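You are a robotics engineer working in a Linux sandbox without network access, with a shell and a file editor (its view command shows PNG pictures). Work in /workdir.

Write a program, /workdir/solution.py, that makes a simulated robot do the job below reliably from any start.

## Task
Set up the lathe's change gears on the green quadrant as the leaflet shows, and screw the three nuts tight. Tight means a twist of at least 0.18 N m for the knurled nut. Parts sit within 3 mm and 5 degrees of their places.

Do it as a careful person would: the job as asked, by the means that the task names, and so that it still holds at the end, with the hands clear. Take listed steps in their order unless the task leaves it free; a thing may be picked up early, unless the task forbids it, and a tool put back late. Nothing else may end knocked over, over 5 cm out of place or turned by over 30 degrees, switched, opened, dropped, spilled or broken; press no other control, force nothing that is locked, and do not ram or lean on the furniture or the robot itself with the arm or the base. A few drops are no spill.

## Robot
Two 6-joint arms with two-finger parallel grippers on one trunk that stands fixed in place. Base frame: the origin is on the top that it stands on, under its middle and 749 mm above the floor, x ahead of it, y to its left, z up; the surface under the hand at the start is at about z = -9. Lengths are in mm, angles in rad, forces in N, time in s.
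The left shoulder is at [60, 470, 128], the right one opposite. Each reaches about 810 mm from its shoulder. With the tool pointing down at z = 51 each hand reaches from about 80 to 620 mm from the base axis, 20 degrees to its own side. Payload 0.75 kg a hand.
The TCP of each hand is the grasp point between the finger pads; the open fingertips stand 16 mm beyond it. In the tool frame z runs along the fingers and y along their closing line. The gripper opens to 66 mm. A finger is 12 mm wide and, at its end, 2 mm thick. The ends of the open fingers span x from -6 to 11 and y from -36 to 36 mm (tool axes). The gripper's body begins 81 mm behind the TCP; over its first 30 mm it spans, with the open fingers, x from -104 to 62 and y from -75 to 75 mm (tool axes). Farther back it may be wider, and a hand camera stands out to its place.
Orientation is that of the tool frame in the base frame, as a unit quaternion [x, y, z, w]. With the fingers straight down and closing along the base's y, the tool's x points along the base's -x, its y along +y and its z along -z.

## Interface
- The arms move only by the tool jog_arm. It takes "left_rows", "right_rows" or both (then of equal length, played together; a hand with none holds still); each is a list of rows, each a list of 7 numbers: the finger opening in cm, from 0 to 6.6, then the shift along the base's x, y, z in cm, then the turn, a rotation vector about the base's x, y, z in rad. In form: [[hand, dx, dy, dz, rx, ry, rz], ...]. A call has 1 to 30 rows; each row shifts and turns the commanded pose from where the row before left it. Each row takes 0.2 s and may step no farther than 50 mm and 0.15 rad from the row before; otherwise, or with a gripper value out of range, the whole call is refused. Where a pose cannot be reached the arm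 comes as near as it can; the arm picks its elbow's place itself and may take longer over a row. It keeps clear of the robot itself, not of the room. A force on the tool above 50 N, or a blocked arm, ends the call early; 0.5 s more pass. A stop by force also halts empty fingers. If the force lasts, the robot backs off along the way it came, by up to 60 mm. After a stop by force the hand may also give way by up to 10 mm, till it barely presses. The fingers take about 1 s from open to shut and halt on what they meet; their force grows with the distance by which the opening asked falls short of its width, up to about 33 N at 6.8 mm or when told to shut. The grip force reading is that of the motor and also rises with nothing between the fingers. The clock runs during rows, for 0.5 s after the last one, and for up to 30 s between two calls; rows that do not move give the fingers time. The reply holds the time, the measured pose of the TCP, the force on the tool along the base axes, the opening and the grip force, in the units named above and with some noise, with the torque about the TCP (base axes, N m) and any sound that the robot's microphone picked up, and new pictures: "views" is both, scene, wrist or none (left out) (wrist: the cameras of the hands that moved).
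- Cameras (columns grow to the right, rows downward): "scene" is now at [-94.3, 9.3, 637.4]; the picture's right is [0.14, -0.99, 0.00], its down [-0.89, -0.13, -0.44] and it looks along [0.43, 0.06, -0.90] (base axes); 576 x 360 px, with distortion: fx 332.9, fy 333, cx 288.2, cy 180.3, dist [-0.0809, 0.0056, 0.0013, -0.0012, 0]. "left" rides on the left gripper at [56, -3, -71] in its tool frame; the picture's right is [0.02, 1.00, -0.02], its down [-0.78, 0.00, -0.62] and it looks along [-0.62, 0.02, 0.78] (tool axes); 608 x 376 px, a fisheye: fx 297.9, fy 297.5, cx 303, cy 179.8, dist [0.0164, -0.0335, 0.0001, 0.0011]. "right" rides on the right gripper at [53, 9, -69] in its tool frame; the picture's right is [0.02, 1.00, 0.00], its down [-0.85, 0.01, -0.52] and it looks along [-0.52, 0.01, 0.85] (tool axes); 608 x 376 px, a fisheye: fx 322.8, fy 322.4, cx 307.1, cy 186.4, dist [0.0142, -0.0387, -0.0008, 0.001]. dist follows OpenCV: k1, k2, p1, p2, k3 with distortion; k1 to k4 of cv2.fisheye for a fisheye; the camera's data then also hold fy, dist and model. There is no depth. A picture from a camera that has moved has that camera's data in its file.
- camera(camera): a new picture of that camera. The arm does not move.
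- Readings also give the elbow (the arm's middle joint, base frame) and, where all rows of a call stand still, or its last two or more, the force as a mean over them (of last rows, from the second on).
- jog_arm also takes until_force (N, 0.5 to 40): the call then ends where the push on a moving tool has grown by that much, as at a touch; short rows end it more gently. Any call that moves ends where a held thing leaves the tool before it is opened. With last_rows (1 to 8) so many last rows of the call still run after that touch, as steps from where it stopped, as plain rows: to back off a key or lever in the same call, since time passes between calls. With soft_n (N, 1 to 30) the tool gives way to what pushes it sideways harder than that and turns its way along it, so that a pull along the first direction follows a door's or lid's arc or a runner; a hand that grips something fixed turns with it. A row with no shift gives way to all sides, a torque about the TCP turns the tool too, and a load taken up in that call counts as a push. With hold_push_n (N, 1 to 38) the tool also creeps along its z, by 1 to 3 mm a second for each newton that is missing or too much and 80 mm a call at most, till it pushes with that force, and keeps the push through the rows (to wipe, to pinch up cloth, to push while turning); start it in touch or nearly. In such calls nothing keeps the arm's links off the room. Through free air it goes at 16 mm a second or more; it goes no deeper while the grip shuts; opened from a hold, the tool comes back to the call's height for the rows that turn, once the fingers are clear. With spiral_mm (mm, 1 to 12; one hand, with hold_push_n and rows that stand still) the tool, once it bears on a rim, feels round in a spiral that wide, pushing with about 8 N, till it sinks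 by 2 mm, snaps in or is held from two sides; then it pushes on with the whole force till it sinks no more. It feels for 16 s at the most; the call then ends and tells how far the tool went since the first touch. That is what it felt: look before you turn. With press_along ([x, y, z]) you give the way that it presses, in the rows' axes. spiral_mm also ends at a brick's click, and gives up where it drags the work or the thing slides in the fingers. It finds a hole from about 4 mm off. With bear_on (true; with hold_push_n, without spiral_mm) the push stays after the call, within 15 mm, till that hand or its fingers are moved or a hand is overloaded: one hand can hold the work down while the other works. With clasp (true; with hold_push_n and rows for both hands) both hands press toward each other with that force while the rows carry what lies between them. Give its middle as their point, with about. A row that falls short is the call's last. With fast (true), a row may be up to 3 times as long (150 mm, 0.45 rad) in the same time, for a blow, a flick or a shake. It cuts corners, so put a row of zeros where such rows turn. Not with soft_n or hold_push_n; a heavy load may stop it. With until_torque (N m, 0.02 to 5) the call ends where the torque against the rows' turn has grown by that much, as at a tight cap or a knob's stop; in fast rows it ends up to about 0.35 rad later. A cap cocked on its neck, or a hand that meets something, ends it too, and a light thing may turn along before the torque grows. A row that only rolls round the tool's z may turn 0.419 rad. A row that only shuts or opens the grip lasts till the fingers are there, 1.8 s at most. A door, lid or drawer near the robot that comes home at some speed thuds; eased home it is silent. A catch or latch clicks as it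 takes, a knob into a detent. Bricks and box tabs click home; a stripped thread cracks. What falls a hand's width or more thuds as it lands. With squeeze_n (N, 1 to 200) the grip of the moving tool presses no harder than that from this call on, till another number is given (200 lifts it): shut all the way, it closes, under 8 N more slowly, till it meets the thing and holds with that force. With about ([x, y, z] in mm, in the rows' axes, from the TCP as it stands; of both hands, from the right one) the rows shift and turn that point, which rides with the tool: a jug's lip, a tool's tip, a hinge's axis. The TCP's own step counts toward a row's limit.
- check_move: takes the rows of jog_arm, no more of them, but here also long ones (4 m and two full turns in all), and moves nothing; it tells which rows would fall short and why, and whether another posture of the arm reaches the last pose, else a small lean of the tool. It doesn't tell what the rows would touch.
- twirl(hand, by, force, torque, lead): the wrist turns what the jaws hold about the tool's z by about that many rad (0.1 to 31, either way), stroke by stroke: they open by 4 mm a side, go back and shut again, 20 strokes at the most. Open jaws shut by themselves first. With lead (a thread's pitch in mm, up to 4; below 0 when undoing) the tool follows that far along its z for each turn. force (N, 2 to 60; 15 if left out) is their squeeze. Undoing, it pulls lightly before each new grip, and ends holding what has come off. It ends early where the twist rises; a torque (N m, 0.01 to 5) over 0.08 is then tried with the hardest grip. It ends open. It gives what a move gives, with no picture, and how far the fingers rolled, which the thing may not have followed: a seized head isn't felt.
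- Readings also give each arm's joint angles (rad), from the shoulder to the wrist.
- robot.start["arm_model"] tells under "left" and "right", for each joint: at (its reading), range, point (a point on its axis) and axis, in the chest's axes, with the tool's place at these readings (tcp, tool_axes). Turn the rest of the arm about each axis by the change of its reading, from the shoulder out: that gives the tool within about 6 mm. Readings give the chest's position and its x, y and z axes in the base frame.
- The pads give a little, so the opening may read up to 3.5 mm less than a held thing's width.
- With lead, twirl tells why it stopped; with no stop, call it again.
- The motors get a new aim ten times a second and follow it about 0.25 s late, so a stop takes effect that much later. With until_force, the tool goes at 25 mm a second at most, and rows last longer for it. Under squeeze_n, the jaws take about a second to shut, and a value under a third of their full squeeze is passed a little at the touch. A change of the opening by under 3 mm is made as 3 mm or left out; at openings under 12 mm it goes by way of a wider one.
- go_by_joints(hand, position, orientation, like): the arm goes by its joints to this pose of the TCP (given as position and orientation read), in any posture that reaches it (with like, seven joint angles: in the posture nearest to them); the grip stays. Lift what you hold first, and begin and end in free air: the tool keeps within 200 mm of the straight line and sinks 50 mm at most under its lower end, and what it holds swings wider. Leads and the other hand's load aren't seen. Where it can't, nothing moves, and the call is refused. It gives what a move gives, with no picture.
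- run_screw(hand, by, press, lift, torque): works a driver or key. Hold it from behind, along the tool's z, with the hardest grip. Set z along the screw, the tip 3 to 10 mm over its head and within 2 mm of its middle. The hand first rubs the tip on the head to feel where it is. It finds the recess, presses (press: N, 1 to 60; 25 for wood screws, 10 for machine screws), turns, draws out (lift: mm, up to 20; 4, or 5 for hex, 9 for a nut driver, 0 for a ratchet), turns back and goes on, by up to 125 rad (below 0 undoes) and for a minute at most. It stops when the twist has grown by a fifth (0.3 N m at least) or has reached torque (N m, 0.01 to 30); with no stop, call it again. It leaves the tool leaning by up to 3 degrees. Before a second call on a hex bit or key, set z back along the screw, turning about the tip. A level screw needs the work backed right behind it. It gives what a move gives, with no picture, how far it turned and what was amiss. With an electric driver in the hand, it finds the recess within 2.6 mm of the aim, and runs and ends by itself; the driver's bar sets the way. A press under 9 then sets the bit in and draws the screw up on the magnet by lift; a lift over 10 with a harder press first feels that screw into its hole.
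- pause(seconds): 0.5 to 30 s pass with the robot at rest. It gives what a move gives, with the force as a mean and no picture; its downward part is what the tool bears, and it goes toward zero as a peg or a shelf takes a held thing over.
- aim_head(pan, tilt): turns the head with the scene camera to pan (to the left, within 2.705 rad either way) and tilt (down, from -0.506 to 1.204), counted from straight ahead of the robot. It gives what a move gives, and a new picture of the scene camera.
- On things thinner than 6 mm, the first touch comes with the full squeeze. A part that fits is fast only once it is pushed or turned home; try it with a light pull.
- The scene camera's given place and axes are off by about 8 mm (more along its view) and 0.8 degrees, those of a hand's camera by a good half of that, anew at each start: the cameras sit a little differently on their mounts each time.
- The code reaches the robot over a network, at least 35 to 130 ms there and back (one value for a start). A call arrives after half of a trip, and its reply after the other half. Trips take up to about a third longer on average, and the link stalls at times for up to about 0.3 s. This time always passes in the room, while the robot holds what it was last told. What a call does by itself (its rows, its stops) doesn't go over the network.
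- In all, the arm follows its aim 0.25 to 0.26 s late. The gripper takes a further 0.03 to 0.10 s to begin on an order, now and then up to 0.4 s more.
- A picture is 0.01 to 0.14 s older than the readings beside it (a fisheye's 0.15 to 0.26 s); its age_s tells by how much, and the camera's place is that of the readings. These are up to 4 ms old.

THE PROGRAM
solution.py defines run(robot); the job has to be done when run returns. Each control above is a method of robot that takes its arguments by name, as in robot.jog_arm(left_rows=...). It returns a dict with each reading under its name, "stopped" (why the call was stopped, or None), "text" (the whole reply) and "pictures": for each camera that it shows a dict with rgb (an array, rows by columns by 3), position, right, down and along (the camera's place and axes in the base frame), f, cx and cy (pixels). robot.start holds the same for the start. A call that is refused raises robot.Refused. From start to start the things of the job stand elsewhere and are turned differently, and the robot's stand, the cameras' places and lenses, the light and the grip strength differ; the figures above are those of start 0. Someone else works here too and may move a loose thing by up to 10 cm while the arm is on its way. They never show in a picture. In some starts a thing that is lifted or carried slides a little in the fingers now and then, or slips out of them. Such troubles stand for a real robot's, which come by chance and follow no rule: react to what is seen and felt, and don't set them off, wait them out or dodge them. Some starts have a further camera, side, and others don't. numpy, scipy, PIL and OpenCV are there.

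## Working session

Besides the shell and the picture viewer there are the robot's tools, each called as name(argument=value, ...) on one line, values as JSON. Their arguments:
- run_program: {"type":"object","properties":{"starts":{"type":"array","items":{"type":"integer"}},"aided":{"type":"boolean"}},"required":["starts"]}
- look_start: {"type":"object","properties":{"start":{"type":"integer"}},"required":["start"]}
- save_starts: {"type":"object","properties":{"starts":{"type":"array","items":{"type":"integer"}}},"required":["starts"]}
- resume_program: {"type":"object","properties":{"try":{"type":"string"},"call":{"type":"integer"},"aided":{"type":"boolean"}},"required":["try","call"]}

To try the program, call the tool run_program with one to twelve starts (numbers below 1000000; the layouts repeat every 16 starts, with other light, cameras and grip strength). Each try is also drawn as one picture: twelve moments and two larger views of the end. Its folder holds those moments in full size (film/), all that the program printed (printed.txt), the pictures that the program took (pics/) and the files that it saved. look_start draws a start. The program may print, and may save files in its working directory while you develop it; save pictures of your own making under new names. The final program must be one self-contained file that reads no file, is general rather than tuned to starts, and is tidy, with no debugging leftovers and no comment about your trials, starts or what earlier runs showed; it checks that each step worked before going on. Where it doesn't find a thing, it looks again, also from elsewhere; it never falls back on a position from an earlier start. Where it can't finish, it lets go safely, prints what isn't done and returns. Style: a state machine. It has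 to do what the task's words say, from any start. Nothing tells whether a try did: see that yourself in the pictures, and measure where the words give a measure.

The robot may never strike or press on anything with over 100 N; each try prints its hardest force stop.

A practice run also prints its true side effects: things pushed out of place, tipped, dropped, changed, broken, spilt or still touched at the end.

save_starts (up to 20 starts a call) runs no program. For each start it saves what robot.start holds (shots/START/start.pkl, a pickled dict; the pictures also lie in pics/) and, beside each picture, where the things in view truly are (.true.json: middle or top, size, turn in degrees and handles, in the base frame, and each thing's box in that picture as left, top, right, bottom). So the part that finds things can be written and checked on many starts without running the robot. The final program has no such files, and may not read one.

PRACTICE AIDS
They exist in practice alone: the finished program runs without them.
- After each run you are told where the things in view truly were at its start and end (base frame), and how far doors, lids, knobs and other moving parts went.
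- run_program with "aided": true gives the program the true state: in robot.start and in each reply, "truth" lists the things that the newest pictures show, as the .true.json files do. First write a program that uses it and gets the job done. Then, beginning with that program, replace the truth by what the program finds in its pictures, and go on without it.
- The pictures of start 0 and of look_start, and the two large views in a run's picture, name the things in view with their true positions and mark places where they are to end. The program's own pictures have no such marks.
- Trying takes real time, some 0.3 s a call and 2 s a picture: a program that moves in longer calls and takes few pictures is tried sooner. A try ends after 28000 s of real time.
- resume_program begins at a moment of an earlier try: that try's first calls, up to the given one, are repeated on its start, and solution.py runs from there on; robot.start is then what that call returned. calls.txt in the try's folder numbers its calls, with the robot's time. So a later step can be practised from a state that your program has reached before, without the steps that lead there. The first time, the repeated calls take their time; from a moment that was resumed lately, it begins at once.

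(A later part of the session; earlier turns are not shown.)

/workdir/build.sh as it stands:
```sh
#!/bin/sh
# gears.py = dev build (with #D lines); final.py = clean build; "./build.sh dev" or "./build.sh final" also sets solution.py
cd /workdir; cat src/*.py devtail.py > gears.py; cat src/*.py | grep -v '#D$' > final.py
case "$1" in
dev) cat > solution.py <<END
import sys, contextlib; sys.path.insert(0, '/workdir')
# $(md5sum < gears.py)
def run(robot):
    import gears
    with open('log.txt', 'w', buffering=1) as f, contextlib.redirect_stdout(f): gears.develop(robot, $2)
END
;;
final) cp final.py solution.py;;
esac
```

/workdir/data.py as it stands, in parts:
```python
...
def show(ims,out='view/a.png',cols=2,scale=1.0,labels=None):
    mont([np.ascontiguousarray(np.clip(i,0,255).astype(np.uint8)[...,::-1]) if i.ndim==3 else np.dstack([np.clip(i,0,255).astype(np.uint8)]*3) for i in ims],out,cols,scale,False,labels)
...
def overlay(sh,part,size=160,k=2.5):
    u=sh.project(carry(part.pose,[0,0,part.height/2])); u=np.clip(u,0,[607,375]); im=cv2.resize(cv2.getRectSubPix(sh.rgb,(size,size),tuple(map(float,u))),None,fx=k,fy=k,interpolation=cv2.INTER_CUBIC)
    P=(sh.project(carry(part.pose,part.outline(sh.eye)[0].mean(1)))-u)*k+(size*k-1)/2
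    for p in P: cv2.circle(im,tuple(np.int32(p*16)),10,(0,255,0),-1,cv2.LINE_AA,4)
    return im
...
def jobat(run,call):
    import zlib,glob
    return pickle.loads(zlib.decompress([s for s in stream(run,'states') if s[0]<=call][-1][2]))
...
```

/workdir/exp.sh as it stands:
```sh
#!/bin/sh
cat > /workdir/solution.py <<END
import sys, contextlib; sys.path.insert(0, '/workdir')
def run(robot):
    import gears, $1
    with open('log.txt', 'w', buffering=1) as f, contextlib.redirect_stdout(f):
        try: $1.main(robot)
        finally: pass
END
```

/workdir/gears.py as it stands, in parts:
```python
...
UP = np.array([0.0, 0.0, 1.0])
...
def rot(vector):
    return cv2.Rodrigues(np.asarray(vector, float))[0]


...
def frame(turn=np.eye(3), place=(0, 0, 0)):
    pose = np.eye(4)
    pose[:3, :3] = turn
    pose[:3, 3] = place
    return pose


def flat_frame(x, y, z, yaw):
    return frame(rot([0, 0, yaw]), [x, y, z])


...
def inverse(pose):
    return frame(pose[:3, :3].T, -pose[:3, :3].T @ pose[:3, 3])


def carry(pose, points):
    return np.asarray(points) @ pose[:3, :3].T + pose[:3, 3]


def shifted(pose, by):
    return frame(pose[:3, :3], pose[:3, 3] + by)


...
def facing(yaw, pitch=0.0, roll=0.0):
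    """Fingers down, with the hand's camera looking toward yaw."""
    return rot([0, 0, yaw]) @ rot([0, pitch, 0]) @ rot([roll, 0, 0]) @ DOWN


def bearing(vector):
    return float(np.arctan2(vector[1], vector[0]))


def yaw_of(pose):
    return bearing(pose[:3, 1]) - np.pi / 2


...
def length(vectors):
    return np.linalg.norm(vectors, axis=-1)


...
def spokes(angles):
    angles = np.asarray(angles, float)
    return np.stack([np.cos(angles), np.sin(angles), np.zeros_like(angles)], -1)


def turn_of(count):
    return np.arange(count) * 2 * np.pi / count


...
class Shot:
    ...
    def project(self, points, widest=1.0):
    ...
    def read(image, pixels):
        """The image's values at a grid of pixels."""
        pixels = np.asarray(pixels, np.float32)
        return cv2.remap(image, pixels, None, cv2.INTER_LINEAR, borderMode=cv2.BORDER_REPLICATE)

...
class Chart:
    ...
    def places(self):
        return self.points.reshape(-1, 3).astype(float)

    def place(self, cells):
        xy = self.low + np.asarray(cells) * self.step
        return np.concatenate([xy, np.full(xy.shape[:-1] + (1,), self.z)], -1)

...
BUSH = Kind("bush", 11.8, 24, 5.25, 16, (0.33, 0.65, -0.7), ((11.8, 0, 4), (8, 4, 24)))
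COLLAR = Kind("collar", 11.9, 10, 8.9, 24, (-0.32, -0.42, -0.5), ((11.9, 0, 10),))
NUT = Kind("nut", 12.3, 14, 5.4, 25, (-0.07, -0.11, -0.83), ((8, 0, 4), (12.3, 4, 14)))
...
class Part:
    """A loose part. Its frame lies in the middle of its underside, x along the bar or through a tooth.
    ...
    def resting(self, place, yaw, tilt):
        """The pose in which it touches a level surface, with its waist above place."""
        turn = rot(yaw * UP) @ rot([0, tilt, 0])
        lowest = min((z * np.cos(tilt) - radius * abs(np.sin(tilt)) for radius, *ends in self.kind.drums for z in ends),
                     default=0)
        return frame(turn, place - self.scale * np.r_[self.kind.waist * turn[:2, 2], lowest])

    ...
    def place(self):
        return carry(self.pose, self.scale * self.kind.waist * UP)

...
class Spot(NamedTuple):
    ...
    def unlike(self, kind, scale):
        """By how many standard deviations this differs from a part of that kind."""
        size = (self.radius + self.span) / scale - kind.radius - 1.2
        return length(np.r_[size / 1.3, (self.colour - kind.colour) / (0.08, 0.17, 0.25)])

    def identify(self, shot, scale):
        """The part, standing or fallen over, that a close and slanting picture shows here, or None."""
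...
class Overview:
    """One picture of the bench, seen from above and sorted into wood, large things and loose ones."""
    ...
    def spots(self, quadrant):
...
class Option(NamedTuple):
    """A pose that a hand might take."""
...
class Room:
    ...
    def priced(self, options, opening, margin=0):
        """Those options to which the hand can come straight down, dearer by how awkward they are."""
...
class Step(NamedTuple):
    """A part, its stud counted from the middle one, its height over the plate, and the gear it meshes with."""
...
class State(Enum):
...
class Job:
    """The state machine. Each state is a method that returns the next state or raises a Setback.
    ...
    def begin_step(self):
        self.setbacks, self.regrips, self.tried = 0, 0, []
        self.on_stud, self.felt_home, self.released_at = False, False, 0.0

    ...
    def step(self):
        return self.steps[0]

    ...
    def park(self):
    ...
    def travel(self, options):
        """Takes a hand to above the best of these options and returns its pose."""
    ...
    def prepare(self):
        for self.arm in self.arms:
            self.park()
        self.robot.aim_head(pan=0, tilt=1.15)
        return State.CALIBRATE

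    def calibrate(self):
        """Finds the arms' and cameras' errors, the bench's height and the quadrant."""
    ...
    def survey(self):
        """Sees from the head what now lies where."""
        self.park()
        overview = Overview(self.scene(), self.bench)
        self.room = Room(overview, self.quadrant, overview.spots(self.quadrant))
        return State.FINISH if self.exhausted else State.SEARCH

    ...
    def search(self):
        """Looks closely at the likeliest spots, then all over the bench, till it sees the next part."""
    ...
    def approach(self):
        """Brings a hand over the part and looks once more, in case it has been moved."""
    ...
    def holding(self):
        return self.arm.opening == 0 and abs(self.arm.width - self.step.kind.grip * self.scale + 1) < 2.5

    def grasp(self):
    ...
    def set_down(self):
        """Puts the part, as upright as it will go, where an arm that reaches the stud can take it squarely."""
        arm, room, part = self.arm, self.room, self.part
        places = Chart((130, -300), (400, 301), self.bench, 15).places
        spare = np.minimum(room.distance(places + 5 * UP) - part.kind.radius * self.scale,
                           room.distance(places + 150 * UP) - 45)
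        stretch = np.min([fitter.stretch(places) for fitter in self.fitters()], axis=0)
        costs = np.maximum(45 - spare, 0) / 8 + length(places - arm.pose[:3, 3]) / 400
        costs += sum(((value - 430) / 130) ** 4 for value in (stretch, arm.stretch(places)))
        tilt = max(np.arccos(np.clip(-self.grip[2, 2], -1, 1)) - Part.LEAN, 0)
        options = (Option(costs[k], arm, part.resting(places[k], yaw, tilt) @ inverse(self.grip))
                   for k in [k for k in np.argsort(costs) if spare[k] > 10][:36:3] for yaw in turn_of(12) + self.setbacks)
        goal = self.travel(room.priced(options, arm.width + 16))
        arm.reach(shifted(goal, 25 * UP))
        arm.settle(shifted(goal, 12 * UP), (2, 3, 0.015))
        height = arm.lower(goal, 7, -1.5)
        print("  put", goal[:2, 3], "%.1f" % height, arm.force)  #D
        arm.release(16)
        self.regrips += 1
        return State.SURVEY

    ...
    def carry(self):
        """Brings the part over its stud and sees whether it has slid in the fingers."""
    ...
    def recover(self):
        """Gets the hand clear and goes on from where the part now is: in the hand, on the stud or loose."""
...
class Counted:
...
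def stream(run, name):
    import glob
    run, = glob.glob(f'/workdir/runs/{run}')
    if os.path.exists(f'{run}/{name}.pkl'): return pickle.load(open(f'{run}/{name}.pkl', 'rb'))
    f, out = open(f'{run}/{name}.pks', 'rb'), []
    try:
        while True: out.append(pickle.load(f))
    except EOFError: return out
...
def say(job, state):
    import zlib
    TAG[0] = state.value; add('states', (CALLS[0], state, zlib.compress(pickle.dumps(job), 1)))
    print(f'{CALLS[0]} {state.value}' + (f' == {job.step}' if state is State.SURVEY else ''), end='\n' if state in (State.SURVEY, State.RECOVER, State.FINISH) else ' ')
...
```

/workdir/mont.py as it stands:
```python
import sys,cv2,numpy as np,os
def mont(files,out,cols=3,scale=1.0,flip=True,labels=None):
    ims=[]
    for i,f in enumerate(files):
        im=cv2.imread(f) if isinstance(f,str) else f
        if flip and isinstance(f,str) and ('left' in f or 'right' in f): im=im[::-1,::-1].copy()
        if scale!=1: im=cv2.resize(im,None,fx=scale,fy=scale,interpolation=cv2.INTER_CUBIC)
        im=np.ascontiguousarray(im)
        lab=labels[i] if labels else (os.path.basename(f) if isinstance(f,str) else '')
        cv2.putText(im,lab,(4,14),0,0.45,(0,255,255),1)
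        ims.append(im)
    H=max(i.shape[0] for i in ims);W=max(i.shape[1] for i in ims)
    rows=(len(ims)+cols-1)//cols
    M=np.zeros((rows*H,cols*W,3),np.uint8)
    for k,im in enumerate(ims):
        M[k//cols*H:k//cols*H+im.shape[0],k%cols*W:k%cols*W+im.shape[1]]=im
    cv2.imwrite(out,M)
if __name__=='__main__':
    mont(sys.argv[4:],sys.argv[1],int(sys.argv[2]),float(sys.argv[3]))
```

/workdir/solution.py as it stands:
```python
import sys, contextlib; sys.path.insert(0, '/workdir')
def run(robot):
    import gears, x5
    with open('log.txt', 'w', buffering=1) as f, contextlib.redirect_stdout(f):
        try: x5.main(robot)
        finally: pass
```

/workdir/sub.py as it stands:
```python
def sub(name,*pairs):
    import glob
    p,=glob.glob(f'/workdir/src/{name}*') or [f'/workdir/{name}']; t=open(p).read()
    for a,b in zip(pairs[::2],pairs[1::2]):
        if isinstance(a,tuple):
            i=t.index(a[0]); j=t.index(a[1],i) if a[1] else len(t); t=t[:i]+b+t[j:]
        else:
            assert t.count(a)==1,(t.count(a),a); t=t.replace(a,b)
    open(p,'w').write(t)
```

```bash
cd /workdir && python3 - <<'E'
import glob,re
for f in sorted(glob.glob('runs/0[234]*/log.txt')):
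    L=open(f).read().split('\n'); step=''; lifts=0
    for i,l in enumerate(L):
        if '==' in l: step=l.split('==')[1]
        if 'shut w' in l: lifts+=1
        if 'held thing left' in l:
            nxt=[x for x in L[i:i+12] if 'far [' in x and 'None' not in x]
            print(f[5:-8],'lift',lifts,step[:14],re.findall(r'in (\w+):',l),re.findall(r'row \d+',l),nxt and nxt[0].split('far')[1][:70])
E
cat x2.py; cut -c1-170 runs/033_start8/log.txt
```

```text
027_start2 lift 6  iron gear on  [] ['row 9'] []
028_start7 lift 2  bush on the m [] ['row 8'] []
028_start7 lift 5  iron gear on  [] ['row 7'] []
028_start8 lift 11  tie bar on th [] ['row 11'] []
028_start8 lift 13  nut on the fi [] ['row 4'] []
028_start8 lift 15  nut on the mi [] ['row 7'] []
033_start8 lift 1  [] ['row 10']  [193.4  98.1] unlike 1.2 bu0:0.40 co0:0.38 nu0:0.49 nu2:0.49 nu3:0.67
033_start8 lift 3  [] ['row 15'] []
034_start12 lift 4  bush on the l ['grasp'] ['row 7']  [ 277.2 -223.8] unlike 2.9 br0:0.94
034_start12 lift 14  tie bar on th ['grasp'] ['row 10']  [  52. -136.] unlike 0.2 ti0:0.70
034_start3 lift 3  bush on the l ['grasp'] ['row 7']  [236.  286.9] unlike 2.2 bu0:0.65 nu0:0.48 bu3:0.54
034_start3 lift 13  tie bar on th ['grasp'] ['row 7']  [100. 126.] unlike 0.2 ti0:0.93
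034_start8 lift 3  bush on the l ['grasp'] ['row 10']  [ 50.4 275.6] unlike 1.1 bu0:0.71 nu0:0.50 bu3:0.55
034_start8 lift 6  iron gear on  ['grasp'] ['row 8']  [ 437.6 -124.5] unlike 1.1 co0:0.46 fi0:0.36 ir0:0.53
035_start5 lift 3  bush on the l ['carry'] ['row 6']  [272.  344.6] unlike 1.0 bu0:0.58 bu2:0.41
035_start5 lift 5  iron gear on  ['grasp'] ['row 8']  [400.9   7.7] unlike 1.4 ir0:0.57
037_start4 lift 0  [] ['row 1'] []
038_start10 lift 4  bush on the l ['set_down'] ['row 1']  [134.7  28.4] unlike 1.7 bu0:0.80
038_start12 lift 5  iron gear on  ['grasp'] ['row 8']  [ 208.6 -106. ] unlike 0.8 ir0:0.63
038_start12 lift 14  tie bar on th ['carry'] ['row 1']  [  36. -130.] unlike 0.2 ti0:0.83
038_start3 lift 13  nut on the fi ['grasp'] ['row 8']  [ 157.5 -168.1] unlike 0.7 nu0:0.84
038_start7 lift 3  bush on the l ['carry'] ['row 12']  [203.1  98.1] unlike 2.7 bu2:0.56
038_start8 lift 2  bush on the m ['carry'] ['row 8']  [160.4 187.2] unlike 1.3 bu0:0.81
038_start8 lift 15  nut on the la ['grasp'] ['row 7']  [ 275.3 -265.3] unlike 0.4 nu0:0.79
from gears import *
def tip(j,tilt,lean):
    p=j.part; holds=p.holds
    def mine():
        for y in ([p.yaw] if p.tilt else turn_of(12)):
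          for turn in (facing(y,-lean),facing(y+np.pi,lean))[:2 if p.tilt else 1]: yield 3,frame(turn,p.place+(0 if p.tilt else 3)*UP-turn@(2.5,0,11.5))
    p.holds=mine; j.approach(); j.grasp(); rest=p.resting
    if not p.tilt: j.grip=j.grip@frame(rot(yaw_of(inverse(j.grip))*UP))
    p.resting=lambda place,yaw,t: rest(place,yaw,tilt)
    j.set_down(); at=(j.arm.pose@j.grip)[:3,3]; j.survey()
    sp=min(j.room.spots,key=lambda s:length(s.place-at)); print('moved',sp.place-at)
    for k in range(3):
        j.setbacks=k; a=j.arms[k%2]; a.opening=66
        sh=j.view(j.room.priced((Option(abs(pitch),a,j.viewpoint(a,sp.place,facing(a.outward(sp.place)+.9*(k-1),pitch),215)) for pitch in(0,-.3,-.6)),66,20))
        if sh: q=sp.identify(sh,j.scale); REC.append((f'{CALLS[0]} tip {p.kind.name} {tilt}',sh,sp)); print('ident',p.kind.name,tilt,q and q.finds)
    j.setbacks=j.regrips=0; j.room.spots=[s for s in j.room.spots if s is not sp]
    return q
def main(robot):
    Part.__getstate__=lambda s:{k:v for k,v in s.__dict__.items() if not callable(v)}
    j=resumed(robot,'028_start8',72)
    for kind in (NUT,BUSH,COLLAR):
        try:
            j.steps=[Step(kind,0,0)]; j.survey(); j.search()
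            j.part=tip(j,1.45,.72)
            if kind is not COLLAR and j.part and j.part.tilt: tip(j,min(j.part.tilt+1.45,3.14),.72)
        except Setback as e: print(e); j.recover()
    j.survey(); say(j,State.SURVEY)
  far [166.6  83.7] unlike 1.3 nu2:0.79
1.5707963267948966
  seen left sure 0.61 [-0.3  0.   0. ]
  shut w -1.6 sure 0.42 [ 0.3 -0.4  0.6]
the left arm was stopped: stopped in row 10 (left hand): the held thing left the tool; the commanded pose is now the measured one
320 search   far [193.4  98.1] unlike 1.2 bu0:0.40 co0:0.38 nu0:0.49 nu2:0.49 nu3:0.67
  seen left sure 0.56 [-0.2  0.2 -0. ]
the left hand met something
343 search   far [336.5 221.2] unlike 1.6 bu2:0.62
  seen left sure 0.57 [-0.3  0.  -0.1]
  shut w -1.4 sure 0.30 [-0.1  0.4 -0.7]
  put [350.1 195. ] 0.2 [ 0.6 -0.9  7.6]
386 search   far [353.8 194.9] unlike 1.5 bu0:0.86
392 search   far [ 390.9 -291.6] unlike 1.8 nu0:0.28 co2:0.55
  seen right sure 0.67 [ 1.6 -1.  -0.7]
  shut w -1.3 sure 0.51 [-0.1 -0.  -0.4]
the right arm was stopped: stopped in row 15 (right hand): the held thing left the tool; the commanded pose is now the measured one
```

```bash
cd /workdir && export OMP_NUM_THREADS=1 OPENBLAS_NUM_THREADS=1; python3 - <<'E'
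from sub import sub
sub('k_', '''        goal = self.travel(self.room.priced(options, opening))
        self.tried.append(goal)
''','''        self.tried.append(part.pose)
        self.tried[-1] = goal = self.travel(self.room.priced(options, opening, margin=-min(self.setbacks, 4)))
''')
E
./build.sh
cat > x6.py <<'E'
from gears import *
import os
def tip(j,tilt,lean):
    p=j.part
    def mine():
        for y in ([p.yaw] if p.tilt else turn_of(12)):
          for turn in (facing(y,-lean),facing(y+np.pi,lean))[:2 if p.tilt else 1]:
            pose=frame(turn,p.place+(0 if p.tilt else 3)*UP-turn@(2.5,0,9.5)); low=carry(pose,[(-4,0,16),(10,0,16)])[:,2].min()
            yield 3,shifted(pose,max(p.ground+2-low,0)*UP)
    p.holds=mine; j.approach(); j.grasp(); rest=p.resting
    if not p.tilt: j.grip=j.grip@frame(rot(yaw_of(inverse(j.grip))*UP))
    p.resting=lambda place,yaw,t: rest(place,yaw,tilt)
    j.set_down()
def main(robot):
    Part.__getstate__=lambda s:{k:v for k,v in s.__dict__.items() if not callable(v)}
    j=Job(Counted(robot)); j.prepare(); j.calibrate(); promise=Job.promise
    for kind,times in ((NUT,1),(COLLAR,1),(NUT,2),(BUSH,2)):
        print('#### tipping',kind.name,times); j.steps=[Step(kind,0,0)]; j.begin_step(); Job.promise=promise
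        last=[None]
        try:
            for k in range(times):
                j.survey(); j.search(); tip(j,min(j.part.tilt+1.45,3.14),.72); last[0]=j.arm.pose[:2,3]
                Job.promise=lambda s,sp: length(sp.place[:2]-last[0])/25+max(sp.unlike(kind,s.scale),2.5)
        except Setback as e: print(e); j.recover()
        print('#### righting'); j.begin_step(); state=State.SURVEY
        while j.setbacks+j.regrips<6:
            say(j,state)
            try:
                was=state; state=getattr(j,state.value)()
                if was is State.SET_DOWN: last[0]=j.arm.pose[:2,3]
                if was is State.SEARCH and not j.part.tilt: print('#### upright'); break
            except Setback as e: print('Setback',e); j.setbacks+=1; state=State.RECOVER
        if state is State.RECOVER: j.recover()
    j.park()
E
./exp.sh x6
```

```text
(no output)
```

run_program(starts=[54,104,50,61], aided=true)

```text
start 54: the program ran to its end; ended at 973 s after 510 calls; force stops 0; side effects: cg nut is still touched; picture: runs/042_start54/film.png
truly, at the start (base frame, mm): 
truly, at the end (base frame, mm):

start 104: the program ran to its end; ended at 1078 s after 513 calls; force stops 0; side effects: none; picture: runs/042_start104/film.png
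truly, at the start (base frame, mm): steel change gear middle [381.0, 112.0, 1.0], turned -15.0 degrees; iron change gear middle [440.0, -119.0, 1.0], turned -144.0 degrees; brass change gear middle [417.0, -204.0, 1.0], turned 33.0 degrees; fibre change gear middle [348.0, -359.0, 1.0], turned 76.0 degrees; gear bush middle [132.0, 242.0, 8.0], turned 104.0 degrees; gear bush middle [88.0, 328.0, 8.0], turned 36.0 degrees; gear bush middle [292.0, 321.0, 8.0], turned 139.0 degrees; spacer collar middle [347.0, -121.0, 1.0], turned -10.0 degrees; spacer collar middle [127.0, -118.0, 1.0], turned 1.0 degrees; tie bar middle [25.0, -130.0, 0.0], turned -20.0 degrees; knurled nut middle [136.0, 76.0, 3.0], turned 22.0 degrees; knurled nut middle [292.0, -215.0, 3.0], turned -1.0 degrees; knurled nut middle [273.0, -258.0, 3.0], turned 20.0 degrees; leaflet middle [591.0, 43.0, 119.0], turned -86.0 degrees; nylon change gear middle [414.0, 249.0, 1.0], turned -68.0 degrees
truly, at the end (base frame, mm):

start 50: the program ran to its end; ended at 1068 s after 561 calls; force stops 0; side effects: none; picture: runs/042_start50/film.png
truly, at the start (base frame, mm): 
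truly, at the end (base frame, mm): steel change gear middle [183.0, -354.0, -1.0], turned 18.0 degrees; iron change gear middle [425.0, -135.0, -1.0], turned -25.0 degrees; brass change gear middle [272.0, 75.0, -1.0], turned 128.0 degrees; fibre change gear middle [351.0, 58.0, -1.0], turned -50.0 degrees; gear bush middle [413.0, 48.0, 7.0], turned -84.0 degrees; gear bush middle [170.0, 253.0, 7.0], turned -18.0 degrees; gear bush middle [123.0, 107.0, 7.0], turned 139.0 degrees; spacer collar middle [157.0, 40.0, -1.0], turned 86.0 degrees; spacer collar middle [211.0, 163.0, -1.0], turned 17.0 degrees; tie bar middle [83.0, -63.0, -2.0], turned -96.0 degrees; knurled nut middle [435.0, -480.0, 1.0], turned -146.0 degrees; knurled nut middle [255.0, -330.0, 1.0], turned 46.0 degrees; knurled nut middle [60.0, -216.0, 1.0], turned -35.0 degrees; small carton middle [548.0, -684.0, 11.0], turned -119.0 degrees

start 61: the program ran to its end; ended at 909 s after 482 calls; force stops 0; side effects: none; picture: runs/042_start61/film.png
truly, at the start (base frame, mm): steel change gear middle [297.0, -14.0, -2.0], turned -31.0 degrees; iron change gear middle [303.0, 146.0, -2.0], turned 64.0 degrees; brass change gear middle [197.0, -220.0, -2.0], turned -56.0 degrees; fibre change gear middle [334.0, 76.0, -2.0], turned 103.0 degrees; gear bush middle [155.0, 177.0, 5.0], turned -130.0 degrees; gear bush middle [222.0, 333.0, 5.0], turned 27.0 degrees; gear bush middle [269.0, 222.0, 5.0], turned -159.0 degrees; spacer collar middle [326.0, -336.0, -2.0], turned 51.0 degrees; spacer collar middle [218.0, -146.0, -2.0], turned 134.0 degrees; tie bar middle [353.0, -13.0, -3.0], turned -93.0 degrees; knurled nut middle [113.0, -198.0, 0.0], turned 96.0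 degrees; knurled nut middle [277.0, -138.0, 0.0], turned -92.0 degrees; knurled nut middle [407.0, -80.0, 0.0], turned -124.0 degrees; nylon change gear middle [328.0, 246.0, -2.0], turned -116.0 degrees; leaflet middle [555.0, 100.0, 134.0], turned -83.0 degrees
truly, at the end (base frame, mm): steel change gear middle [297.0, -14.0, -2.0], turned -31.0 degrees; iron change gear middle [303.0, 146.0, -2.0], turned 64.0 degrees; brass change gear middle [197.0, -220.0, -2.0], turned -56.0 degrees; fibre change gear middle [334.0, 76.0, -2.0], turned 103.0 degrees; gear bush middle [155.0, 177.0, 5.0], turned -130.0 degrees; gear bush middle [222.0, 333.0, 5.0], turned 27.0 degrees; gear bush middle [126.0, 107.0, 5.0], turned 110.0 degrees; spacer collar middle [326.0, -336.0, -2.0], turned 51.0 degrees; spacer collar middle [358.0, -239.0, -2.0], turned 33.0 degrees; tie bar middle [353.0, -13.0, -3.0], turned -93.0 degrees; knurled nut middle [113.0, -198.0, 0.0], turned 96.0 degrees; knurled nut middle [328.0, -133.0, 0.0], turned -158.0 degrees; knurled nut middle [407.0, -80.0, 0.0], turned -124.0 degrees; nylon change gear middle [328.0, 246.0, -2.0], turned -116.0 degrees; small carton middle [574.0, -541.0, 10.0], turned -49.0 degrees; tool box middle [620.0, 542.0, 18.0], turned -126.0 degrees
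```

```bash
cd /workdir && cat > rr.py <<'E'
import sys,glob,re
for f in sorted(glob.glob(f'runs/{sys.argv[1]}*/log.txt')):
    print('=====',f[5:-8],end='')
    for l in open(f).read().split('\n')[2:]:
        if l.startswith('#### tip'): print('\n',l[13:],end=':')
        elif l.startswith('####'): print('\n     >',l[5:],end=':')
        elif 'far [' in l: print('','far',np.int32(np.float32(re.search(r'\[(.*?)\]',l).group(1).split())) if (np:=__import__('numpy')) else 0,*sorted(re.findall(r'\w+:\S+',l),key=lambda s:-float(s[4:]))[:2],end=';')
        elif 'seen' in l: print(' %s seen'%l.split()[0][:4],re.search(r'sure (\S+)',l).group(1),end=';')
        elif 'shut w' in l: print(' w',l.split('shut w')[1].split()[0],end=';')
        elif 'put [' in l: print(' put',*l.split('put')[1].replace('[',' ').replace(']',' ').split()[:3],end=';')
        elif not re.search('survey|recover',l): print('',l[:90],end=';')
    print()
E
python3 rr.py 042
```

```text
===== 042_start104
 nut 1: far [143  75] nu0:0.83; seen seen 0.69; w -1.6; put 199. 109.7 2.1;
     > righting: far [195 103] nu2:0.58 co2:0.45; 123 seen 0.70; w -1.3; put 157.5 76.3 1.0; far [161  74] nu0:0.87;
     > upright:
 collar 1: far [ 131 -118] co0:0.86; seen seen 0.67; w -1.2; put 122.1 -87.3 -0.0;
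     > righting: far [137 -78] co2:0.53; 226 seen 0.57; w -1.5; put 242.1 108.1 0.8; far [239 105] co0:0.78;
     > upright:
 nut 2: far [161  74] nu0:0.88; seen seen 0.72; w -1.3; put 135.3 -125.2 2.2; far [ 146 -120] nu2:0.70; no hand can get there;
     > righting: far [ 145 -120] nu2:0.70; 341 seen 0.63; w -1.6; put 126. -80.9 -0.2; far [129 -75] nu0:0.87;
     > upright:
 bush 2: far [301 319] bu0:0.80; seen seen 0.70; w -1.4; put 345.5 219.5 -1.0; far [341 209] bu2:0.50 bu3:0.27; seen seen 0.37; the fingers did not shut on the bush;
     > righting: far [343 208] bu2:0.47 bu3:0.24; 468 seen 0.63; w -1.4; put 360.4 188.7 2.5; far [356 182] bu0:0.78;
     > upright: ;
===== 042_start50
 nut 1: far [159 -53] nu0:0.87; seen seen 0.70; w -1.4; put 359.8 -234.3 1.1;
     > righting: far [ 365 -223] nu2:0.67 co2:0.45; 121 seen 0.60; w -1.4; put 358.8 -247.3 -0.9; far [ 357 -242] nu0:0.84;
     > upright:
 collar 1: far [309 165] co0:0.88; seen seen 0.80; w -1.4; put 172.8 67.2 0.5;
     > righting: far [164  59] co2:0.59 nu2:0.45; 216 seen 0.64; w -1.4; put 156.5 50.8 1.8; far [161  41] co0:0.75;
     > upright:
 nut 2: far [ 357 -242] nu0:0.82; seen seen 0.65; w -1.4; put 389.7 -264.3 1.4; far [ 390 -257] nu2:0.65 co2:0.41; seen seen 0.58; w -1.4; put 388.8 -292.2 1.4;
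     > righting: far [ 384 -283] nu3:0.66 nu0:0.48; 359 seen 0.57; w -1.4; 378 set_down Setback the right hand met something; 386 set_down Setback the right hand met something; 393 set_down Setback the right hand met something; 400 set_down Setback the right hand met something; 407 set_down Setback the right hand met something; 414 set_down Setback the right hand met something;
 bush 2:   HEARD 427 thud; far [ 144 -135] bu0:0.85; seen seen 0.65; w -1.3; put 121.3 110.2 -1.0; far [133 105] bu2:0.47 nu2:0.36; seen seen 0.48; the fingers did not shut on the bush;
     > righting: far [133 106] bu2:0.48 nu2:0.37; 510 seen 0.65; w -1.3; put 122.1 109.9 0.0; far [127 108] bu0:0.78;
     > upright: ;
===== 042_start54
 nut 1: far [137 116] co0:0.84; far [ 348 -136] nu0:0.87; seen seen 0.64; w -1.5; put 304.7 -155.8 1.1;
     > righting: far [ 298 -151] nu2:0.73 co2:0.50; 128 seen 0.67; w -1.5; put 337.3 -122. -0.0; far [ 342 -119] nu0:0.84;
     > upright:
 collar 1: far [137 116] co0:0.82; seen seen 0.78; w -1.7; put 219.5 -119.5 -0.5;
     > righting: far [ 237 -112] co2:0.54; 230 seen 0.63; w -1.3; put 237.3 -108. 3.3; far [ 234 -104] co0:0.79;
     > upright:
 nut 2: far [ 234 -104] co0:0.78; far [ 342 -119] nu0:0.83; seen seen 0.74; w -1.5; put 305.1 -156.5 0.4; far [ 299 -150] nu2:0.77; seen seen 0.67; w -1.5; put 351.3 -108. 2.4;
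     > righting: far [ 356 -104] nu3:0.57 nu0:0.41; 377 seen 0.50; w -1.5; 398 set_down Setback no hand can get there; 399 set_down Setback no hand can get there; 400 set_down Setback no hand can get there; 401 set_down Setback no hand can get there; 402 set_down Setback no hand can get there; 404 set_down Setback no hand can get there;
 bush 2: far [291 187] bu0:0.64; seen seen 0.76; w -1.1; put 274.9 185.1 -0.8; far [264 177] bu2:0.49 bu3:0.30; no hand can get there;
     > righting: far [264 177] bu2:0.56; 464 seen 0.53; w -1.5; put 224.5 183.3 1.0; far [225 181] bu0:0.65;
     > upright: ;
===== 042_start61
 nut 1: far [ 276 -139] nu0:0.87; seen seen 0.69; w -1.4; put 303.4 -140.2 1.0;
     > righting: far [ 299 -135] nu2:0.74 co2:0.50; 121 seen 0.65; w -1.4; put 366. -165.7 0.0; far [ 372 -167] nu0:0.80;
     > upright:
 collar 1: far [ 215 -145] co0:0.80; seen seen 0.62; w -1.5; put 263.2 -172.6 -0.8;
     > righting: far [ 257 -164] co2:0.69; 216 seen 0.60; w -1.4; put 361.5 -244.1 1.0; far [ 354 -238] co0:0.88;
     > upright:
 nut 2: far [ 373 -167] nu0:0.80; seen seen 0.64; w -1.6; put 334.8 -141.3 0.3; far [ 329 -136] nu2:0.67 co2:0.43; no hand can get there;
     > righting: far [ 329 -136] nu2:0.67 co2:0.49; 316 seen 0.64; w -1.4; put 322.1 -137.2 0.5; far [ 328 -134] nu0:0.74;
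     > upright:
 bush 2: far [268 220] bu0:0.73; seen seen 0.85; w -1.6; put 231.6 165.1 -0.8; far [221 164] bu2:0.73; seen seen 0.53; the fingers did not shut on the bush;
     > righting: far [220 165] bu2:0.69; 436 seen 0.50; w -1.4; put 125. 108.3 1.0; far [124 106] bu0:0.85;
     > upright: ;
```

```bash
cd /workdir && export OMP_NUM_THREADS=1 OPENBLAS_NUM_THREADS=1; python3 - <<'E'
from sub import sub
sub('k_', '''        return self.arm.opening == 0 and abs(self.arm.width - self.step.kind.grip * self.scale + 1) < 2.5
''','''        """Whether the fingers are shut on the part. One that has fallen over may also be held by its rim."""
        if self.arm.opening:
            return False
        widths = np.array([self.part.kind.grip, 2 * self.part.kind.radius][:2 if self.part.tilt else 1])
        return np.abs(self.arm.width + 1 - widths * self.scale).min() < 2.5
''','''        options = (Option(costs[k], arm, part.resting(places[k], yaw, tilt) @ inverse(self.grip))
''','''        hand = inverse(self.grip @ flat_frame(0, 0, 0, bearing(self.grip[2])))
        options = (Option(costs[k], arm, part.resting(places[k], yaw, tilt) @ hand)
''')
sub('x6.py','((NUT,1),(COLLAR,1),(NUT,2),(BUSH,2))','((NUT,2),(BUSH,2),(NUT,2),(BUSH,2))')
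E
./build.sh; ./exp.sh x6
```

```text
(no output)
```

run_program(starts=[54,70,50,86], aided=true)

```text
start 54: the program ran to its end; ended at 1002 s after 530 calls; force stops 0; side effects: none; picture: runs/043_start54/film.png
truly, at the start (base frame, mm): 
truly, at the end (base frame, mm):

start 70: the program ran to its end; ended at 1236 s after 703 calls; force stops 0; side effects: none; picture: runs/043_start70/film.png
truly, at the start (base frame, mm): 
truly, at the end (base frame, mm):

start 50: the program ran to its end; ended at 971 s after 468 calls; force stops 0; side effects: none; picture: runs/043_start50/film.png
truly, at the start (base frame, mm): 
truly, at the end (base frame, mm): steel change gear middle [183.0, -354.0, -1.0], turned 18.0 degrees; iron change gear middle [425.0, -135.0, -1.0], turned -25.0 degrees; brass change gear middle [272.0, 75.0, -1.0], turned 128.0 degrees; fibre change gear middle [351.0, 58.0, -1.0], turned -50.0 degrees; gear bush middle [413.0, 48.0, 7.0], turned -84.0 degrees; gear bush middle [170.0, 253.0, 7.0], turned -18.0 degrees; gear bush middle [169.0, 60.0, 7.0], turned 139.0 degrees; spacer collar middle [305.0, 164.0, -1.0], turned 20.0 degrees; spacer collar middle [211.0, 163.0, -1.0], turned 17.0 degrees; tie bar middle [83.0, -63.0, -2.0], turned -96.0 degrees; knurled nut middle [340.0, -223.0, 7.0], turned -150.0 degrees; knurled nut middle [313.0, -373.0, 1.0], turned -102.0 degrees; knurled nut middle [60.0, -216.0, 1.0], turned -35.0 degrees; small carton middle [548.0, -684.0, 11.0], turned -119.0 degrees

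start 86: the program ran to its end; ended at 1151 s after 652 calls; force stops 0; side effects: none; picture: runs/043_start86/film.png
truly, at the start (base frame, mm): steel change gear middle [157.0, -126.0, -2.0], turned -133.0 degrees; iron change gear middle [274.0, -250.0, -2.0], turned -112.0 degrees; brass change gear middle [16.0, 188.0, -2.0], turned 58.0 degrees; fibre change gear middle [343.0, 118.0, -2.0], turned -147.0 degrees; gear bush middle [111.0, 177.0, 5.0], turned -157.0 degrees; gear bush middle [293.0, 185.0, 5.0], turned 31.0 degrees; gear bush middle [247.0, 346.0, 5.0], turned -32.0 degrees; spacer collar middle [130.0, -208.0, -2.0], turned -169.0 degrees; spacer collar middle [138.0, 116.0, -2.0], turned 108.0 degrees; tie bar middle [347.0, 229.0, -3.0], turned 86.0 degrees; knurled nut middle [430.0, -157.0, 0.0], turned 103.0 degrees; knurled nut middle [345.0, -138.0, 0.0], turned -57.0 degrees; knurled nut middle [408.0, -7.0, 0.0], turned -166.0 degrees; nylon change gear middle [352.0, 360.0, -2.0], turned -139.0 degrees; leaflet middle [570.0, 82.0, 121.0], turned -86.0 degrees
truly, at the end (base frame, mm):
```

```bash
cd /workdir && python3 rr.py 043 | sed 's/seen seen/seen/g'
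```

```text
===== 043_start50
 nut 2: far [159 -53] nu0:0.86; seen 0.69; w -1.4; put 345. -234.7 1.3; far [ 349 -224] co2:0.63 nu2:0.58; far [ 260 -328] nu0:0.88; seen 0.71; w -1.6; put 390.8 -310.9 1.6;
     > righting: far [ 383 -307] nu2:0.65 co2:0.46; 164 seen 0.67; w -1.4; put 385.6 -303.9 -0.1; far [ 385 -300] nu0:0.89;
     > upright:
 bush 2: far [ 144 -135] bu0:0.86; seen 0.43; w -1.3; put 165.4 66. -1.7; far [178  60] bu2:0.47 nu2:0.38; no hand can get there;
     > righting: far [178  60] bu2:0.48 nu2:0.41; 271 seen 0.66; w -1.3; put 166.3 65.3 0.1; far [175  60] bu0:0.81;
     > upright:
 nut 2: far [ 349 -224] co2:0.62 nu2:0.59; seen 0.01; the nut is no longer there;
     > righting: far [ 349 -224] co2:0.64 nu2:0.60; far [ 319 -372] nu0:0.92;
     > upright:
 bush 2: far [175  60] bu0:0.83; seen 0.51; w -1.3; put 166.3 65.4 -1.6; far [177  60] bu2:0.44 nu2:0.37; no hand can get there;
     > righting: far [177  60] bu2:0.52 nu2:0.39; 414 seen 0.67; w -1.3; put 166.8 65.2 -0.1; far [173  61] bu0:0.82;
     > upright: ;
===== 043_start54
 nut 2: far [137 116] co0:0.81; far [ 347 -136] nu0:0.88; seen 0.12; the nut is no longer there;
     > righting: far [137 116] co0:0.81; far [ 433 -154] nu0:0.82;
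     > upright:
 bush 2: far [291 186] bu0:0.71; seen 0.69; w -1.1; put 261.1 209.5 -1.6; far [248 211] bu2:0.65; seen 0.49; w 3.9; put 259. 179.5 -0.3;
     > righting: far [255 181] nu0:0.69 bu3:0.64; far [109 176] bu0:0.56 nu0:0.35;
     > upright:
 nut 2: far [137 116] co0:0.79; far [ 433 -154] nu0:0.81; seen 0.74; w -1.5; put 378.7 -215.5 0.1; far [ 375 -212] nu2:0.67 co2:0.49; seen 0.53; w -1.5; put 376.6 -228.9 0.5;
     > righting: far [ 367 -224] nu3:0.59 nu2:0.40; 308 seen 0.46; w -1.5; put 374.5 -195.5 -0.3; far [ 390 -196] nu2:0.63 co2:0.42; 358 seen 0.66; w -1.5; put 376.1 -229. -1.0; far [ 370 -226] nu0:0.87;
     > upright:
 bush 2: far [253 180] nu0:0.67 bu3:0.57; far [244 346] bu0:0.79; seen 0.81; w -1.1; put 290. 245.7 0.0; far [277 239] bu2:0.65; seen 0.50; the fingers did not shut on the bush;
     > righting: far [278 238] bu2:0.63; 479 seen 0.61; w -1.5; put 342.8 50.3 0.5; far [346  45] bu0:0.56;
     > upright: ;
===== 043_start70
 nut 2: far [ 348 -135] nu0:0.87; seen 0.64; w -1.4; put 330.1 -159.4 0.3; far [ 327 -150] co2:0.62 nu2:0.62; seen 0.57; w -1.4; put 329.1 -157.8 1.8;
     > righting: far [ 327 -152] nu3:0.50 co2:0.39; 173 seen 0.51; w -1.4; put 322.4 -157.7 -0.2; far [ 313 -152] nu2:0.57 nu0:0.35; 219 seen 0.55; w -1.5; put 337. -121.8 -0.1; far [ 340 -120] nu0:0.83;
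     > upright:
 bush 2: far [290 187] bu0:0.78; seen 0.64; w -1.2; put 274.9 185.5 -0.3; far [263 175] bu2:0.55 bu3:0.31; no hand can get there;
     > righting: far [264 175] bu2:0.57; 324 seen 0.62; w -1.2; put 267.5 184.6 0.8; far [264 180] bu0:0.81;
     > upright:
 nut 2: far [ 340 -120] nu0:0.78; seen 0.70; w -1.5; put 304.2 -156. 1.5; far [ 295 -154] nu2:0.66 co2:0.46; seen 0.47; w -1.2; put 316.2 -169.1 0.2;
     > righting: far [ 310 -165] nu3:0.52 co2:0.42; 471 seen 0.46; w -1.2;   HEARD 487 thud; Setback the right arm was stopped: stopped in row 11 (right hand): the held thing left the; far [ 251 -132] nu3:0.62 nu0:0.41; 496 seen 0.02; Setback the nut is no longer there; far [ 225 -185] nu3:0.59 nu0:0.42; 510 seen 0.43; w -1.2; put 316.3 -109.3 -0.2; far [ 326 -105] nu2:0.61 co2:0.48; 555 seen 0.66; w -1.4; put 285.1 -139.2 -1.7; far [ 283 -137] nu0:0.77;
     > upright:
 bush 2: far [264 180] bu0:0.83; seen 0.76; w -1.2; put 274.2 215.3 2.0; far [262 208] bu2:0.54; no hand can get there;
     > righting: far [262 208] bu2:0.56; 655 seen 0.62; w -1.2; put 268.5 200.3 0.9; far [266 194] bu0:0.81;
     > upright: ;
===== 043_start86
 nut 2: far [ 348 -136] nu0:0.89; seen 0.63; w -1.4; put 320.2 -171.2 0.5; far [ 315 -167] nu2:0.65 co2:0.44; seen 0.54; w -1.4; put 313.7 -141.7 1.4;
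     > righting: far [ 309 -134] nu3:0.57 co2:0.42; 169 seen 0.54; w -1.8; put 332.4 -162.8 0.3; far [ 330 -151] nu2:0.58 nu0:0.34; 214 seen 0.60; w -1.4; put 332. -154.2 -0.9; far [ 328 -151] nu0:0.84;
     > upright:
 bush 2: far [292 187] bu0:0.71; seen 0.58; w -1.1; put 246.1 179.4 -0.3; far [233 180] bu2:0.72; no hand can get there;
     > righting: far [234 180] bu2:0.72; 319 seen 0.71; w -1.1; put 339. 35.6 -0.5; far [336  33] bu0:0.74;
     > upright:
 nut 2: far [ 328 -151] nu0:0.84; seen 0.64; w -1.0; put 320. -155.8 0.1; far [ 316 -148] nu2:0.68; seen 0.57; w -1.4; put 331.6 -168.9 2.3;
     > righting: far [ 323 -164] nu3:0.64 nu2:0.46; 457 seen 0.45; w -1.8; put 346.8 -125.1 -0.1; far [ 360 -123] nu2:0.59 co2:0.53; 506 seen 0.68; w -1.4; put 331.2 -168.4 -1.1; far [ 333 -169] nu0:0.88;
     > upright:
 bush 2: far [110 177] bu0:0.77; seen 0.57; w -1.4; put 274.4 215.1 1.6; far [264 208] bu2:0.66; no hand can get there;
     > righting: far [264 208] bu2:0.61; 610 seen 0.80; w 6.2; put 268.4 201.2 -2.2; far [267 198] bu0:0.71;
     > upright: ;
```

```bash
cd /workdir && export OMP_NUM_THREADS=1 OPENBLAS_NUM_THREADS=1; cat > t_a1.py <<'E'
from data import *
import glob
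ims=[];lab=[]
for r,at in (('043_start50',(349,-224)),('043_start54',(255,181)),('043_start70',(327,-150))):
    for tag,sh,p in [x for x in stream(r,'shots') if 'far' in x[0] and length(x[2].place[:2]-at)<9][:2]:
        j=jobat(r,int(tag.split()[0])); s=min(j.room.spots,key=lambda s:length(s.place[:2]-at))
        l=min(Overview(sh,j.bench,s.place).spots(j.quadrant),key=lambda s:length(s.place[:2]-at))
        for x in (s,l): q=x.identify(sh,j.scale); print(r,tag,x.colour,'%.1f'%x.radius,np.array([x.unlike(k,j.scale) for k in (BUSH,COLLAR,NUT)]),q and q.finds)
        ims.append(overlay(sh,p,80,3)); lab.append(r[9:]+p.kind.name)
show(ims,cols=6,labels=lab)
E
python3 t_a1.py
```

```text
Traceback (most recent call last):
  File "/workdir/t_a1.py", line 6, in <module>
    j=jobat(r,int(tag.split()[0])); s=min(j.room.spots,key=lambda s:length(s.place[:2]-at))
  File "/workdir/data.py", line 41, in jobat
    return pickle.loads(zlib.decompress([s for s in stream(run,'states') if s[0]<=call][-1][2]))
                                        ~~~~~~~~~~~~~~~~~~~~~~~~~~~~~~~~~~~~~~~~~~~~~~~^^^^
IndexError: list index out of range
```

View /workdir/view/a.png

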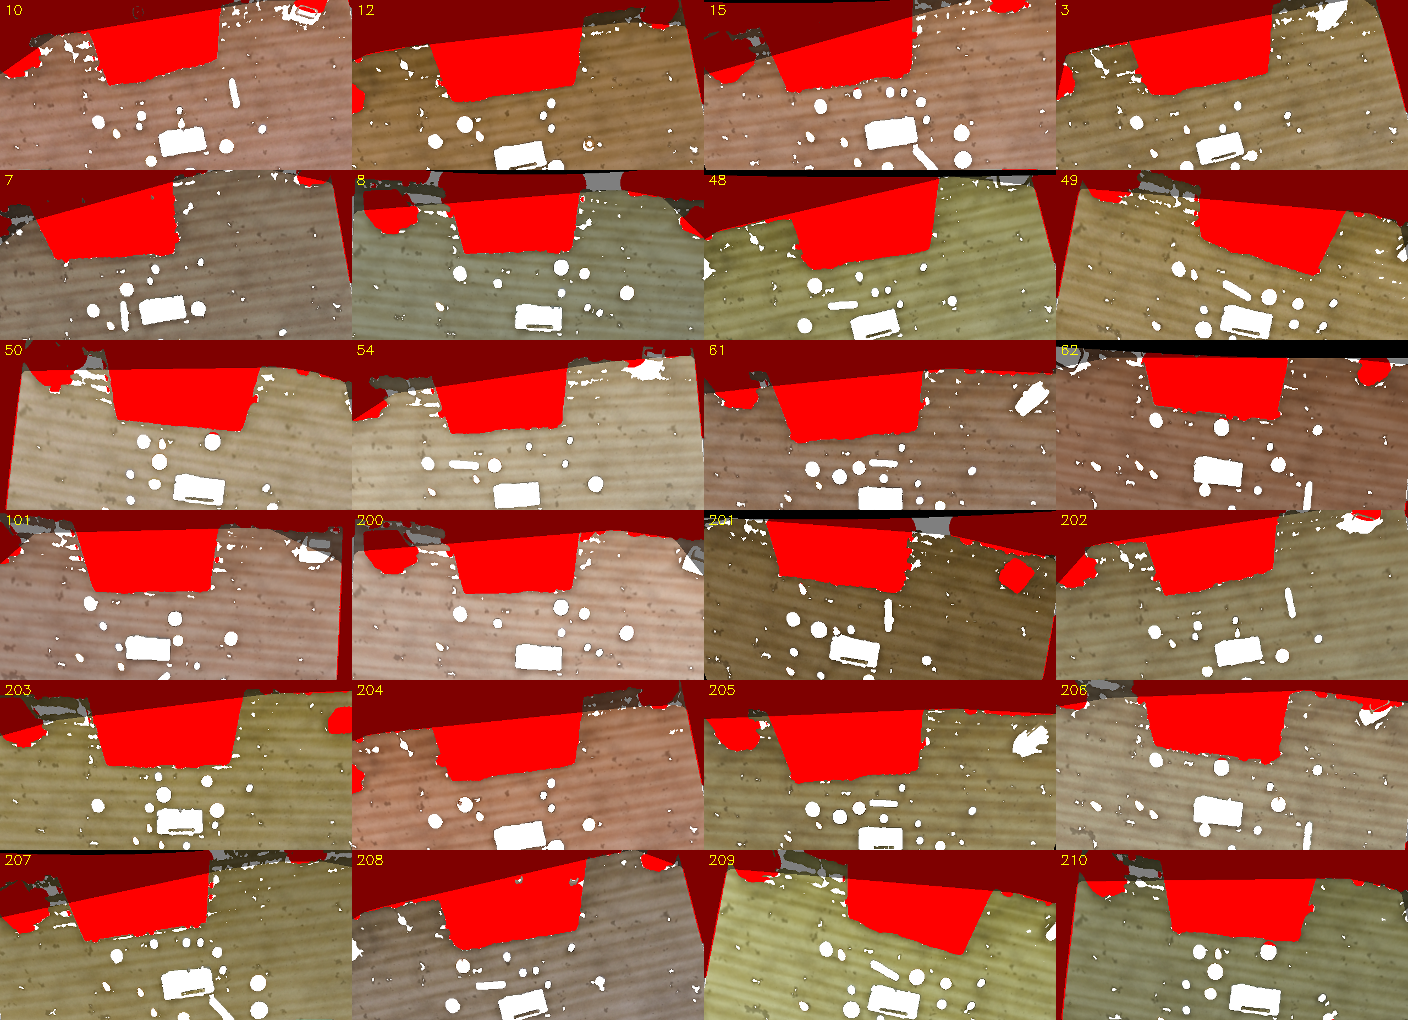

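```bash
cd /workdir && export OMP_NUM_THREADS=1 OPENBLAS_NUM_THREADS=1; cat > t_a1.py <<'E'
from data import *
import glob,collections
def warmth(sh,p):
    ring=np.array([r*spokes(turn_of(24))@sh.pose[:3,:3].T for r in (4,6,8,10,24,28,32,36)])+p.place
    rgb=sh.read(sh.colours,sh.project(ring))[...,:3].reshape(2,-1,3)
    a,b=np.log(rgb[0].mean(0)+10),np.log(np.median(rgb[1],axis=0)+10)
    return a[0]-a[2],b[0]-b[2]
D=collections.defaultdict(list)
for d in sorted(glob.glob('runs/0[34]*')):
    r=d[5:]
    if r<'038' or r[:3]=='040': continue
    items=[(sh,p) for _,sh,p in stream(r,'spots') if p] if r[:3]=='041' else [(sh,p) for t,sh,p in stream(r,'shots') if 'far' in t and hasattr(p,'finds')]
    for sh,p in items:
        if p.kind.drums and p.sure>.5: D[p.kind.name,round(p.tilt)].append(warmth(sh,p))
for k in sorted(D):
    a=np.array(D[k]); print(k,len(a),*[np.percentile(a[:,0]-c*a[:,1],[0,3,50,97,100]) for c in (0,.5,1)])
E
python3 t_a1.py
```

```text
('bush', 0) 107 [0.61 0.79 1.03 1.36 1.52] [0.46 0.6  0.85 1.18 1.31] [0.31 0.38 0.68 0.99 1.1 ]
('bush', 2) 24 [0.88 0.89 1.19 1.43 1.45] [0.68 0.69 1.06 1.26 1.29] [0.48 0.48 0.89 1.1  1.13]
('collar', 0) 68 [-0.73 -0.63 -0.4  -0.19 -0.1 ] [-0.93 -0.8  -0.58 -0.41 -0.33] [-1.14 -1.02 -0.75 -0.55 -0.53]
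('collar', 2) 10 [-1.01 -0.89  0.1   0.51  0.51] [-1.2  -1.06 -0.05  0.29  0.31] [-1.39 -1.23 -0.21  0.08  0.11]
('nut', 0) 112 [-0.19 -0.17 -0.04  0.11  0.6 ] [-0.35 -0.34 -0.2  -0.12  0.42] [-0.56 -0.52 -0.39 -0.25  0.23]
('nut', 2) 21 [0.03 0.03 0.07 0.19 0.2 ] [-0.15 -0.14 -0.08 -0.04 -0.04] [-0.35 -0.35 -0.27 -0.17 -0.17]
('nut', 3) 9 [-0.03 -0.03  0.02  0.07  0.08] [-0.21 -0.21 -0.16 -0.13 -0.13] [-0.46 -0.45 -0.37 -0.24 -0.24]
```

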